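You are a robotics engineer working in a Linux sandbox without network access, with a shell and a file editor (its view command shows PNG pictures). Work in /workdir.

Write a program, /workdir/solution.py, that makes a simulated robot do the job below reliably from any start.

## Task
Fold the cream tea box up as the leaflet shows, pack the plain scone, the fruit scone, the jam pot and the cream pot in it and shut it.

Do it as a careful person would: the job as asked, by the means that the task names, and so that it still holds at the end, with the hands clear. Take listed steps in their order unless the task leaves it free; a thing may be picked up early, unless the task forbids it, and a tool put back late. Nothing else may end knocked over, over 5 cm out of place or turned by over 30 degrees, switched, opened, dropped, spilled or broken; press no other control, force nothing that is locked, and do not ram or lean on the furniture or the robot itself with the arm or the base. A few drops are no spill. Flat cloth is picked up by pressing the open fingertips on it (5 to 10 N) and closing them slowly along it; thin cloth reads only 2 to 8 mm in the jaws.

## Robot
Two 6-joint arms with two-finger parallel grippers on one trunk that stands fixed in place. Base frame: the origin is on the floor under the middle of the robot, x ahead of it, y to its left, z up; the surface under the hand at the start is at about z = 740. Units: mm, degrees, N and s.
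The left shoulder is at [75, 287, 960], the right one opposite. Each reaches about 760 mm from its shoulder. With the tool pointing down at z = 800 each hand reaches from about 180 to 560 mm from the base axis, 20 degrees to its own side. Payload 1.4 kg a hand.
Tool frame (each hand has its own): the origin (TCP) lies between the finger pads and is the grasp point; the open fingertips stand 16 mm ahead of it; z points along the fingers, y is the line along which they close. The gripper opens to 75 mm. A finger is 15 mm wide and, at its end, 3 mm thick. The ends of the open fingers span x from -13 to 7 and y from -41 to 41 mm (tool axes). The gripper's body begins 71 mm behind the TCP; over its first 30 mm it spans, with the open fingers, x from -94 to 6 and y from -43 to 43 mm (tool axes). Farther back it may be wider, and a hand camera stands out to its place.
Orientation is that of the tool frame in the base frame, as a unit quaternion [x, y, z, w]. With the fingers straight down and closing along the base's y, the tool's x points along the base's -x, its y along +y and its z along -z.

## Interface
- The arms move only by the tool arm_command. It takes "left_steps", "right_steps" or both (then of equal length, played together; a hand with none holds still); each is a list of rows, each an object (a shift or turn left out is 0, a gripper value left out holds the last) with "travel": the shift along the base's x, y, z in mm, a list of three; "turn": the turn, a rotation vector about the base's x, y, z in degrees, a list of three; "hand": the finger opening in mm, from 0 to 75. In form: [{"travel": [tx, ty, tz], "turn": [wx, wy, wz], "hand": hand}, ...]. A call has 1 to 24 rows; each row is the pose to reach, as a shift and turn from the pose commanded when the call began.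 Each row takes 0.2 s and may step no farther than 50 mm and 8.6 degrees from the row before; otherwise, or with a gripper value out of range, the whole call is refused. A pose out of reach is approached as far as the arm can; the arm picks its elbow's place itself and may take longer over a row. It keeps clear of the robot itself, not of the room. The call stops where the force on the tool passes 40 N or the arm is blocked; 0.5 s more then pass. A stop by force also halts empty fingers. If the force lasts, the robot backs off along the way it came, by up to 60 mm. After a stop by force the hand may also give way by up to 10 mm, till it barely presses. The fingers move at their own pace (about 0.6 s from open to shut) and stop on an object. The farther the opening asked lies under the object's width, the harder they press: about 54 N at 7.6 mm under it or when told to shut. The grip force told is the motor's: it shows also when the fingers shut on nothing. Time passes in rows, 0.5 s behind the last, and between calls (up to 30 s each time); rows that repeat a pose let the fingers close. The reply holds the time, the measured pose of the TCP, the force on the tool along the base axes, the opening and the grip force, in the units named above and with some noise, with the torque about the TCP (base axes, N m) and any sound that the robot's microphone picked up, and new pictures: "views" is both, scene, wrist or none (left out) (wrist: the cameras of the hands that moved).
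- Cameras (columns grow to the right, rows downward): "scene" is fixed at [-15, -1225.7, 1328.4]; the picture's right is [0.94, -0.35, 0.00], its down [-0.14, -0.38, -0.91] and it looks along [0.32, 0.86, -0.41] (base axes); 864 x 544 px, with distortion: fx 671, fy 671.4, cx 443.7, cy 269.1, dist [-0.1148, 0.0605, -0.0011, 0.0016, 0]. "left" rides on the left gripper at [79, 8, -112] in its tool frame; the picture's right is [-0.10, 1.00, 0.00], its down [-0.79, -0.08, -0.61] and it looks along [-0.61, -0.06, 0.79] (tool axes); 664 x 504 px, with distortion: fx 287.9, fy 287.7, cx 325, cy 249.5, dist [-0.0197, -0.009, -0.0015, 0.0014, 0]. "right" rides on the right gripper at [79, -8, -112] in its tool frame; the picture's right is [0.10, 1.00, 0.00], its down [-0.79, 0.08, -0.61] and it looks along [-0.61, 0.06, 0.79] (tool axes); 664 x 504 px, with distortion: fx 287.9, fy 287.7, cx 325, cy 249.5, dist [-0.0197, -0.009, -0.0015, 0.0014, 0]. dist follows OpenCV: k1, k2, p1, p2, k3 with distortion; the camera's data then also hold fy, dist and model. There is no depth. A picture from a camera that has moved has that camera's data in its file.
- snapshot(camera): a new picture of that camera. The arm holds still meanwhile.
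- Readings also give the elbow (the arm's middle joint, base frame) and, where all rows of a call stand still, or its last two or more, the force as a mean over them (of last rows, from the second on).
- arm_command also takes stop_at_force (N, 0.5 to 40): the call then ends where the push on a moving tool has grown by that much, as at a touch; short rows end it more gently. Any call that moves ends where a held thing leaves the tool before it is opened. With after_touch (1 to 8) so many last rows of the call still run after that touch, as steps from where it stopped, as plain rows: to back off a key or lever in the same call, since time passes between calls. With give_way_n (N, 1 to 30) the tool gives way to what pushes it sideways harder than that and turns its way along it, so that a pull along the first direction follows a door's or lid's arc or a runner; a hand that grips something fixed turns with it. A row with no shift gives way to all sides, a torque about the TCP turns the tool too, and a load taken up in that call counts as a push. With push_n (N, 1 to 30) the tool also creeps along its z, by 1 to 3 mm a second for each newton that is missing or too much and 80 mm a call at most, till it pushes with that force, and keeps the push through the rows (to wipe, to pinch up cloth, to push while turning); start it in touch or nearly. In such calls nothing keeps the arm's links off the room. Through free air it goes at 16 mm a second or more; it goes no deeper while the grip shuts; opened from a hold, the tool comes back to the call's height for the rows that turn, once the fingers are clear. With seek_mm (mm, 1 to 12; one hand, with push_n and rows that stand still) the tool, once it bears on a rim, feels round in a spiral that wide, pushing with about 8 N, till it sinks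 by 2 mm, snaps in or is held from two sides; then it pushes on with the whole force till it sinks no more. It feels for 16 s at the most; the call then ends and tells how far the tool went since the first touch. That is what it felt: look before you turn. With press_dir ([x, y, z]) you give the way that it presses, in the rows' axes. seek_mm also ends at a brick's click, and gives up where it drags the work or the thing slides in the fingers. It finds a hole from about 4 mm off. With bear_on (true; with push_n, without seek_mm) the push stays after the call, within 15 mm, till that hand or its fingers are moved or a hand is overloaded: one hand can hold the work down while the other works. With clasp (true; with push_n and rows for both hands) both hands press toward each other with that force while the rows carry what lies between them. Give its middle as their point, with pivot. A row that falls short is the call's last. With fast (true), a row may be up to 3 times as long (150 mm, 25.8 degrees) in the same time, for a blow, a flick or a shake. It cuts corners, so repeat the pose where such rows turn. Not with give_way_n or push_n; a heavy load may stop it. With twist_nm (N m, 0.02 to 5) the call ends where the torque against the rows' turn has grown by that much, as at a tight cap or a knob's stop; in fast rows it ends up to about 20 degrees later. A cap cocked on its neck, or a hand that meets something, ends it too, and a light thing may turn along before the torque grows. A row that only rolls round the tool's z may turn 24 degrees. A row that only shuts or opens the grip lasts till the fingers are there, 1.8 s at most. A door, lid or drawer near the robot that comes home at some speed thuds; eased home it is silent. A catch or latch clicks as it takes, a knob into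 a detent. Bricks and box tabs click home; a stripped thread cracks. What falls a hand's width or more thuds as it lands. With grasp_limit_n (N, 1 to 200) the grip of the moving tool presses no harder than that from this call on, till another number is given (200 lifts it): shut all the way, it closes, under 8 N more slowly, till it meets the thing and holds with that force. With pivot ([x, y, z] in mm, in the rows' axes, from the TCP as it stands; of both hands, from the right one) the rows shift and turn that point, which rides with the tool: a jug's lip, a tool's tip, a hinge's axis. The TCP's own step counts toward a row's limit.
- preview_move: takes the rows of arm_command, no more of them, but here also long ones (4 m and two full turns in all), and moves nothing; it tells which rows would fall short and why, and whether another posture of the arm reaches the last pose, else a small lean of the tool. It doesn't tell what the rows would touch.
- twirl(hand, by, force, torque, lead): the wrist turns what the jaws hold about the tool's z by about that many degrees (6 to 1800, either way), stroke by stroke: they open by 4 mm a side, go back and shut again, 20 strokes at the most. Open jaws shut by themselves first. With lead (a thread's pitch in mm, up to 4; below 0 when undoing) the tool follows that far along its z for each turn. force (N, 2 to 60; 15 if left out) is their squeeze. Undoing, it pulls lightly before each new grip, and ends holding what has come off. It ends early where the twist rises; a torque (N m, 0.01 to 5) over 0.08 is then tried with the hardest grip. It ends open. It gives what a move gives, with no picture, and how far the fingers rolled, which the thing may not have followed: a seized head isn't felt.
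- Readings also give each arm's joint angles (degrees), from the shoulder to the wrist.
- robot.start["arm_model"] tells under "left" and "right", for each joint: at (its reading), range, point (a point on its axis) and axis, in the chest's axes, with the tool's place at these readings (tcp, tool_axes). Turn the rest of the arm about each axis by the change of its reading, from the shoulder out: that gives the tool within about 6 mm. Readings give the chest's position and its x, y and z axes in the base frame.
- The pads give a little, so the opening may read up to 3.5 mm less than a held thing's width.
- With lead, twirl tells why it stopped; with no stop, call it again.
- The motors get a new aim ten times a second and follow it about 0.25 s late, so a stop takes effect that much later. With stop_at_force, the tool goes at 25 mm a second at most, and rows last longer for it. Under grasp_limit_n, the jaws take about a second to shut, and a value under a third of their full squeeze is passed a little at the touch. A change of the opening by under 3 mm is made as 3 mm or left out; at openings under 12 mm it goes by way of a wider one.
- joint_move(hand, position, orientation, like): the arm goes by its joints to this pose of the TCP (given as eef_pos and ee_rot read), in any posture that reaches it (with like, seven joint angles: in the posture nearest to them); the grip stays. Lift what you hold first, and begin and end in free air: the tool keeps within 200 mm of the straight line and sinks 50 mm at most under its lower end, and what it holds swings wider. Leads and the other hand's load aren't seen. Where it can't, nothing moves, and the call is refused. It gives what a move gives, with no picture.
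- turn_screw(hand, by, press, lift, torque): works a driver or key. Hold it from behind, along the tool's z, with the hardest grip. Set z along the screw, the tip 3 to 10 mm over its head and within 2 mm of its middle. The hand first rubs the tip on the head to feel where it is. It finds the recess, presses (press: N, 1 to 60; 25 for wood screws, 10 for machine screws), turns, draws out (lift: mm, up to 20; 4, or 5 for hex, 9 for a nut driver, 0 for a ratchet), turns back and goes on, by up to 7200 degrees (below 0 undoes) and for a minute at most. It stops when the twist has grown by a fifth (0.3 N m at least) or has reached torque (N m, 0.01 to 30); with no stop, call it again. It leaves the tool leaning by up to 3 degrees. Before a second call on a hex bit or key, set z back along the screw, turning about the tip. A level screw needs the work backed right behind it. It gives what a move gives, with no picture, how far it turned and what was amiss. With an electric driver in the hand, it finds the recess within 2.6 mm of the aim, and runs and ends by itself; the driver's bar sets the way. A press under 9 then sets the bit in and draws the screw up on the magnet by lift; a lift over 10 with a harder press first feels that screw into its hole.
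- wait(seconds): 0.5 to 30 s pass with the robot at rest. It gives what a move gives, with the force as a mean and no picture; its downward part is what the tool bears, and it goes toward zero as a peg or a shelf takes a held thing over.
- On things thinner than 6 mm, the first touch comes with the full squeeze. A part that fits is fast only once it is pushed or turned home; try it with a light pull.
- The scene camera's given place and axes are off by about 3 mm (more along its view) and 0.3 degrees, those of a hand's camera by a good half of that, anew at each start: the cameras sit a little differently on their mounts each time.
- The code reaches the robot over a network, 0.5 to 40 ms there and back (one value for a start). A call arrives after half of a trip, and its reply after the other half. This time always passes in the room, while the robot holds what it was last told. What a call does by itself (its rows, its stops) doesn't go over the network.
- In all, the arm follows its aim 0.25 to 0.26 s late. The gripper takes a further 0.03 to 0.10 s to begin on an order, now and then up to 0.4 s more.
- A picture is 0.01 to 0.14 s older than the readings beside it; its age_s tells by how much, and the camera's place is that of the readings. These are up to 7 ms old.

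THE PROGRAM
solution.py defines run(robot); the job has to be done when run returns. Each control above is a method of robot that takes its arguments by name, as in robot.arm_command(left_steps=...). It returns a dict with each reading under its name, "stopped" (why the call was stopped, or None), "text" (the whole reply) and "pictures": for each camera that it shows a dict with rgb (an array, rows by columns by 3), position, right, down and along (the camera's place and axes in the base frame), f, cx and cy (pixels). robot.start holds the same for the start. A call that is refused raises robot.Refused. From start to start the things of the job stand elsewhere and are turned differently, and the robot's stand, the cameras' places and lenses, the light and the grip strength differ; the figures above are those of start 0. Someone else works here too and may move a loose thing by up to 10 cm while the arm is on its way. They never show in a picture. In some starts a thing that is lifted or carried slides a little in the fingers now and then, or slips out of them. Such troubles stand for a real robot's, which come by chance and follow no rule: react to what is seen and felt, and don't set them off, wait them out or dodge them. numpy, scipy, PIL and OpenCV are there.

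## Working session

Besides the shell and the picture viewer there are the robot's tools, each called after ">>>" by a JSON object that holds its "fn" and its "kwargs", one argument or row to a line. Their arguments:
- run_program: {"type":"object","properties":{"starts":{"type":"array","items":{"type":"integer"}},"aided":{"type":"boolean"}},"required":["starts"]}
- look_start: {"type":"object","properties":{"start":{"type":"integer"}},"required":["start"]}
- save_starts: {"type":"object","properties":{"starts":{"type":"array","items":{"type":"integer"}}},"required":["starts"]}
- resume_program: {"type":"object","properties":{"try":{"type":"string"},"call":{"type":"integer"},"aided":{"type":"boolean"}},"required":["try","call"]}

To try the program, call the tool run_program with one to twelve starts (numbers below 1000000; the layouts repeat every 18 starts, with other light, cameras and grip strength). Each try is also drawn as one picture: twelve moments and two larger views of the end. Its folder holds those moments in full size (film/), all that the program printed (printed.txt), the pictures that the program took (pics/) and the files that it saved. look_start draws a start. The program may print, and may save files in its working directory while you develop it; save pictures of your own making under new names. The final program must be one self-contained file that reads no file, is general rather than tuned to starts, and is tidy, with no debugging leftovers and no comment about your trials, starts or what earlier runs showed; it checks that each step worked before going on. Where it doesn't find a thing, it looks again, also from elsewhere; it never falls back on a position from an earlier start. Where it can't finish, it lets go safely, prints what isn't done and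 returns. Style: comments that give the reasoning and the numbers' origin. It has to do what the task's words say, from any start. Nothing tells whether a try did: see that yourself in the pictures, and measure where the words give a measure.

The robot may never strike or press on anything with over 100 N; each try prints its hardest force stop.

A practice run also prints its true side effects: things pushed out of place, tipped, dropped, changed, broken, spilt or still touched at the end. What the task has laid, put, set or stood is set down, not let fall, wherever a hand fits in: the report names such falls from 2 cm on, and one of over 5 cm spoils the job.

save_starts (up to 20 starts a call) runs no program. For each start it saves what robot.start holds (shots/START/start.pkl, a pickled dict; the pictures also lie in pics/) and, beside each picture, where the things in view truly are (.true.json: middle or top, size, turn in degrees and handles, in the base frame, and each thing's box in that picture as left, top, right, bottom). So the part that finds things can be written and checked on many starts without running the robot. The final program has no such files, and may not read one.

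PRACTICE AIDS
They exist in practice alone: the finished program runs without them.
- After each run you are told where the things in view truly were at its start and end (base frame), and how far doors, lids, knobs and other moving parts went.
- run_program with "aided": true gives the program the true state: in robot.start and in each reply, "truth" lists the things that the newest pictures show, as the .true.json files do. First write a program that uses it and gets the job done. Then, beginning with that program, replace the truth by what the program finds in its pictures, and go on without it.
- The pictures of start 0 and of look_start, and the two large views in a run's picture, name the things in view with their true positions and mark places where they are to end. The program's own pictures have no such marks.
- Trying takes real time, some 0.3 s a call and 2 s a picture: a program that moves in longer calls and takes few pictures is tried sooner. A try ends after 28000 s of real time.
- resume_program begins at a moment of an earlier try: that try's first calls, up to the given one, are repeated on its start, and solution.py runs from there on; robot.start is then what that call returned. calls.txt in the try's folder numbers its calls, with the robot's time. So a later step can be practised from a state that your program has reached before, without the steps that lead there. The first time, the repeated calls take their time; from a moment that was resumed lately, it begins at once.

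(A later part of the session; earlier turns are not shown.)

```bash
cd /workdir && cat runs/137_start277/printed.txt; sed -n 1,200p coll.py; ls runs/137_start277/pics | tail -70 | tr '\n' ' '; grep -n "FOOD = " -B12 -A8 src/b_sight.py
```

```text
pack the fruit scone: stopped in row 17 (left hand): the held thing left the tool; the commanded pose is now the measured one
The box is folded, packed and shut.
import numpy as np,pickle
from kin import Kin
st=pickle.load(open('/workdir/shots/0/start.pkl','rb')); K={h:Kin(st,h) for h in('left','right')}
X=np.array([[0, 104, 12, -137, 12], [0, 88, -25, -127, 1], [0, 94, 35, -105, 10], [0, 77, -21, -86, 6], [0, 45, -10, -101, 5], [0, 49, -5, -139, 5], [0, 13, -1, -129, 3], [0, 24, -89, -94, 8], [0, -20, -12, -87, 5], [0, -6, 36, -86, -1], [0, -53, -58, -81, 8], [0, -58, -4, -82, 5], [0, -46, 55, -90, 5], [0, -98, -55, -87, 8], [0, -103, -10, -95, 9], [0, -94, 68, -76, 6], [0, 9, -43, 4, 7], [0, -8, 24, 5, 6], [0, 3, -37, -36, 8], [0, -4, 10, -22, 1], [0, -27, -37, -46, 7], [0, -30, 42, -52, 7], [0, -94, -44, -36, 9], [0, -81, 46, -49, 13], [1, -8, 26, 12, 11], [1, 3, -1, 21, 6], [1, -4, -5, 58, 4], [2, 61, 1, -9, 28], [2, 23, 5, -37, 23], [2, -14, 11, -57, 29], [2, 12, 28, -71, 24], [2, -2, -20, -104, 22], [3, 39, -7, 16, 30], [3, 64, -11, 11, 26], [3, 136, 23, 12, 35]],float); fi=X[:,0].astype(int)
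def frames(h,p,R):
    q,_,_=K[h].ik(p,R); _,_,P,A=K[h].fk(q,True); m=1 if h=='left' else -1
    a=P[4]+A[4]*((P[5]-P[4])@A[4]); ax=A[4]*np.sign((P[4]-a)@A[4]); y=np.cross(R[:,2],ax); y/=np.linalg.norm(y)
    up=np.cross(ax,A[3]); up*=np.sign(up@(P[3]-a)); f=(P[2]-P[3])/np.linalg.norm(P[2]-P[3])
    return [np.c_[R*[1,m,1],p],np.c_[ax,y*m,R[:,2],a],np.c_[ax,np.cross(ax,up)*m,-up,a],np.c_[f,np.cross(f,np.cross([0,0,1],f))/np.linalg.norm(np.cross([0,0,1],f)),np.cross([0,0,1],f)*m/np.linalg.norm(np.cross([0,0,1],f)),P[3]]]

W={'left':75,'right':75}
def balls(h,p,R):
    P=X[:,1:4].copy(); k=(fi==0)&(P[:,0]<30)&(np.abs(P[:,1])>20)
    P[k,1]=np.sign(P[k,1])*np.maximum(np.abs(P[k,1])-(75-W[h])/2,np.where(P[k,2]<-70,np.minimum(45,np.abs(P[k,1])),0))
    return np.einsum('nij,nj->ni',np.array(frames(h,p,R))[fi],np.c_[P,np.ones(len(X))])
def apart(L,R): a,b=balls('left',*L[:2]),balls('right',*R[:2]); return (np.linalg.norm(a[:,None]-b[None],axis=2)-X[:,4][:,None]-X[:,4]).min()
def trunk(h,p,R): c=balls(h,p,R); return (np.linalg.norm(np.maximum(np.c_[c[:,0]-140,c[:,2]-920,830-c[:,2]],0),axis=1)-X[:,4]).min()
def margin(h,p,R): q,e,m=K[h].ik(p,R); return m if e<1 else -e
486_left.json 486_left.png 489_left.json 489_left.png 494_left.json 494_left.png 496_left.json 496_left.png 501_left.json 501_left.png 504_left.json 504_left.png 505_right.json 505_right.png 508_left.json 508_left.png 512_left.json 512_left.png 513_right.json 513_right.png 519_right.json 519_right.png 523_right.json 523_right.png 525_right.json 525_right.png 530_right.json 530_right.png 536_left.json 536_left.png 537_right.json 537_right.png 540_right.json 540_right.png 544_left.json 544_left.png 545_right.json 545_right.png 548_right.json 548_right.png 552_right.json 552_right.png 554_right.json 554_right.png 560_right.json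 560_right.png 566_left.json 566_left.png 567_right.json 567_right.png 570_right.json 570_right.png 574_left.json 574_left.png 575_right.json 575_right.png 578_left.json 578_left.png 579_right.json 579_right.png 580_left.json 580_left.png 583_left.json 583_left.png 584_right.json 584_right.png 600_left.json 600_left.png 601_right.json 601_right.png 109-        k = k[(white != also) & (np.minimum(near, far) > depth[k] - 4)]
110-        # Blur swallows a strip of white or of brown that is much under two pixels wide.
111-        _, white, sure = beside(-2)
112-        wide = white & ~beside(1.3)[1]
113-        return (*(values[k[wide]] for values in (place, panel, pixel, out)), sure[wide])
114-
115-
116-# ---------------------------------------------------------------- pictures
117-
118-# The food in the order of packing: the hand on its side, its top's radius and height, its place in the box and the
119-# squeeze that it gets. A scone dents from 7 N on, and the jaws overshoot a light squeeze by up to 4 N.
120-Food = collections.namedtuple('Food', 'hand radius height spot squeeze')
121:FOOD = {'plain scone': Food('left', 23, 26, (33, 33), 2), 'fruit scone': Food('left', 23, 26, (-33, 33), 2),
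122-        'jam pot': Food('right', 20, 30, (33, -33), 12), 'cream pot': Food('right', 24, 28, (-33, -33), 12)}
123-
124-
125-def ramp(values, zero, one):
126-    return np.nan_to_num((values - zero) / (one - zero)).clip(0, 1)
127-
128-
129-def level(xs, ys, z):
```

View /workdir/runs/137_start277/film.png

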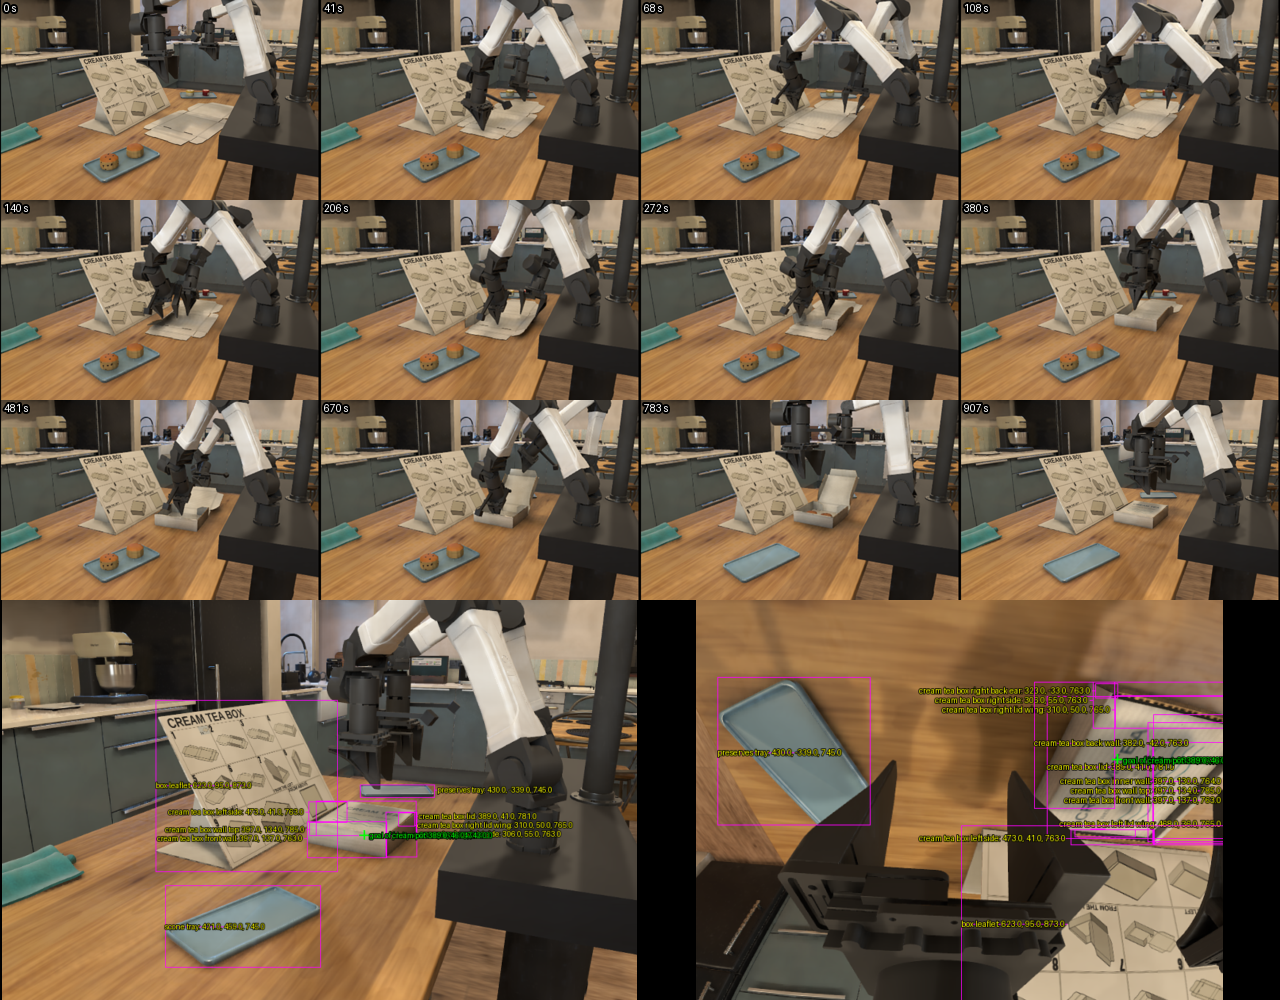

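```bash
cd /workdir && sed -n '478,530p' runs/137_start277/calls.txt | awk '{printf "%s %s %s | ",$1,$2,$4}'; cat sheet.py | head -20; python3 - <<'E'
import cv2,numpy as np,glob
fs=['486_left','489_left','494_left','496_left','501_left','504_left','508_left','512_left','513_right']
im=[cv2.resize(cv2.imread(f'/workdir/runs/137_start277/pics/{f}.png'),(498,378)) for f in fs]
for i,f in zip(im,fs): cv2.putText(i,f,(5,20),0,.7,(0,255,255),2)
cv2.imwrite('/tmp/s.png',np.vstack([np.hstack(im[k:k+3]) for k in (0,3,6)]))
E
```

```text
478 795.4 arm_command | 479 796.6 wait | 480 798.3 arm_command | 481 798.4 snapshot | 482 800.1 arm_command | 483 801.8 arm_command | 484 803.6 arm_command | 485 805.7 arm_command | 486 806.7 wait | 487 806.7 snapshot | 488 806.8 snapshot | 489 808.3 arm_command | 490 809.6 arm_command | 491 809.6 snapshot | 492 812.0 arm_command | 493 813.1 arm_command | 494 815.2 arm_command | 495 815.2 snapshot | 496 815.3 snapshot | 497 815.6 preview_move | 498 819.2 arm_command | 499 819.2 snapshot | 500 819.5 preview_move | 501 819.5 preview_move | 502 821.9 arm_command | 503 821.9 snapshot | 504 823.7 arm_command | 505 823.7 snapshot | 506 825.9 arm_command | 507 828.8 arm_command | 508 830.0 wait | 509 831.8 arm_command | 510 831.8 snapshot | 511 833.9 arm_command | 512 835.6 arm_command | 513 837.3 arm_command | 514 839.5 arm_command | 515 840.5 wait | 516 840.5 snapshot | 517 840.5 snapshot | 518 841.8 arm_command | 519 843.1 arm_command | 520 843.1 snapshot | 521 845.4 arm_command | 522 846.5 arm_command | 523 848.6 arm_command | 524 848.6 snapshot | 525 848.7 snapshot | 526 849.0 preview_move | 527 851.8 arm_command | 528 851.8 snapshot | 529 851.9 snapshot | 530 856.7 snapshot | import sys,glob
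from PIL import Image, ImageDraw
# usage: sheet.py out cols width file[:x0,y0,x1,y1] ...
out,cols,w=sys.argv[1],int(sys.argv[2]),int(sys.argv[3]); ims=[]
for a in sys.argv[4:]:
    f,_,c=a.partition(':')
    for g in sorted(glob.glob(f)):
        im=Image.open(g).convert('RGB')
        if c: im=im.crop(tuple(map(int,c.split(','))))
        im=im.resize((w,int(im.height*w/im.width)),Image.LANCZOS); ImageDraw.Draw(im).text((3,3),g.split('/')[-1][:-4],fill=(0,255,0)); ims.append(im)
h=max(i.height for i in ims); S=Image.new('RGB',(cols*w,h*((len(ims)+cols-1)//cols)))
for i,im in enumerate(ims): S.paste(im,((i%cols)*w,(i//cols)*h))
S.save(out)
```

View /tmp/s.png

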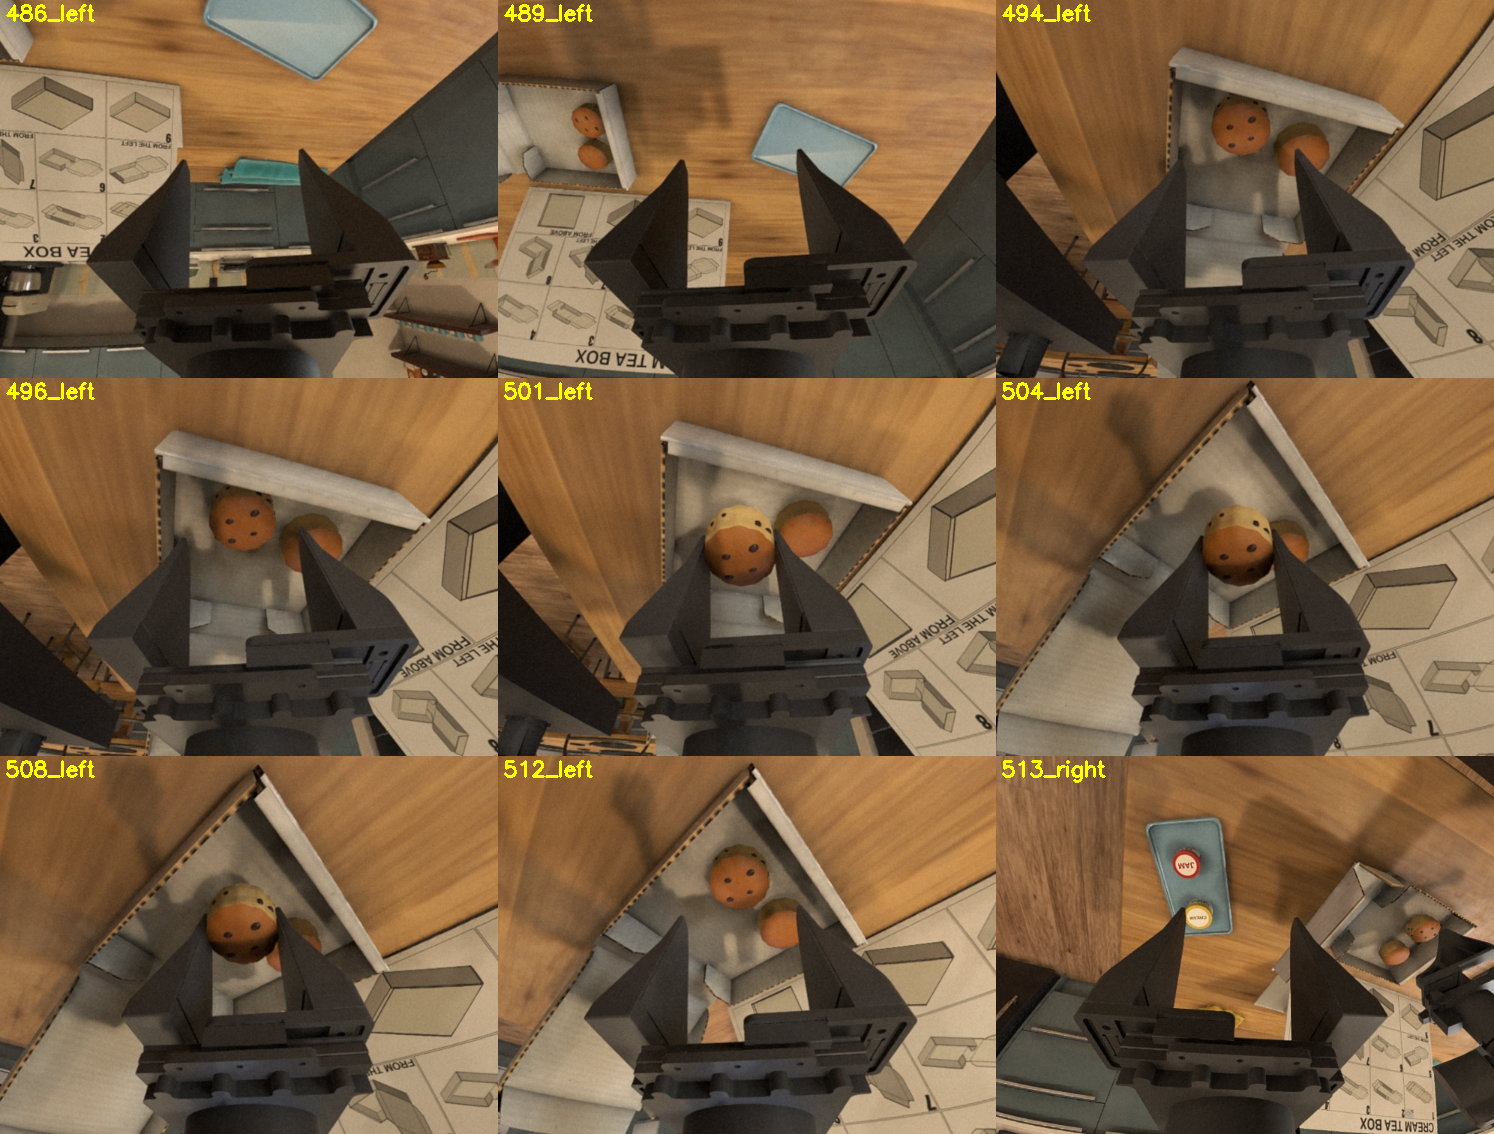

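```bash
cd /workdir && ls runs/137_start277/pics/*.png | xargs -n1 basename | awk -F_ '$1>425 && $1<486' | tr '\n' ' '; sed -n '425,468p' runs/137_start277/calls.txt | awk '{printf "%s %s %s | ",$1,$2,$4}'; python3 sheet.py /tmp/s.png 4 400 $(ls runs/137_start277/pics/*left.png | awk -F/ '{split($4,a,"_"); if (a[1]>428 && a[1]<484) print}')
```

```text
426_left.png 427_right.png 432_left.png 436_left.png 438_left.png 443_left.png 446_left.png 447_right.png 451_left.png 455_left.png 456_right.png 459_left.png 463_left.png 465_left.png 470_left.png 477_left.png 478_right.png 483_left.png 425 738.9 arm_command | 426 740.0 arm_command | 427 740.0 preview_move | 428 744.0 arm_command | 429 744.0 snapshot | 430 744.0 snapshot | 431 748.2 preview_move | 432 750.1 arm_command | 433 750.1 preview_move | 434 752.9 arm_command | 435 752.9 snapshot | 436 753.0 preview_move | 437 754.6 arm_command | 438 754.6 snapshot | 439 754.8 preview_move | 440 756.7 arm_command | 441 756.7 snapshot | 442 756.9 preview_move | 443 757.0 preview_move | 444 757.0 preview_move | 445 760.1 arm_command | 446 760.1 snapshot | 447 761.8 arm_command | 448 761.8 snapshot | 449 763.9 arm_command | 450 766.6 arm_command | 451 767.8 wait | 452 769.5 arm_command | 453 769.6 snapshot | 454 771.6 arm_command | 455 772.7 wait | 456 772.7 snapshot | 457 772.7 snapshot | 458 773.9 arm_command | 459 775.2 arm_command | 460 775.2 snapshot | 461 777.5 arm_command | 462 778.6 arm_command | 463 780.8 arm_command | 464 780.8 snapshot | 465 780.8 snapshot | 466 781.1 preview_move | 467 783.4 arm_command | 468 783.4 preview_move | 
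```

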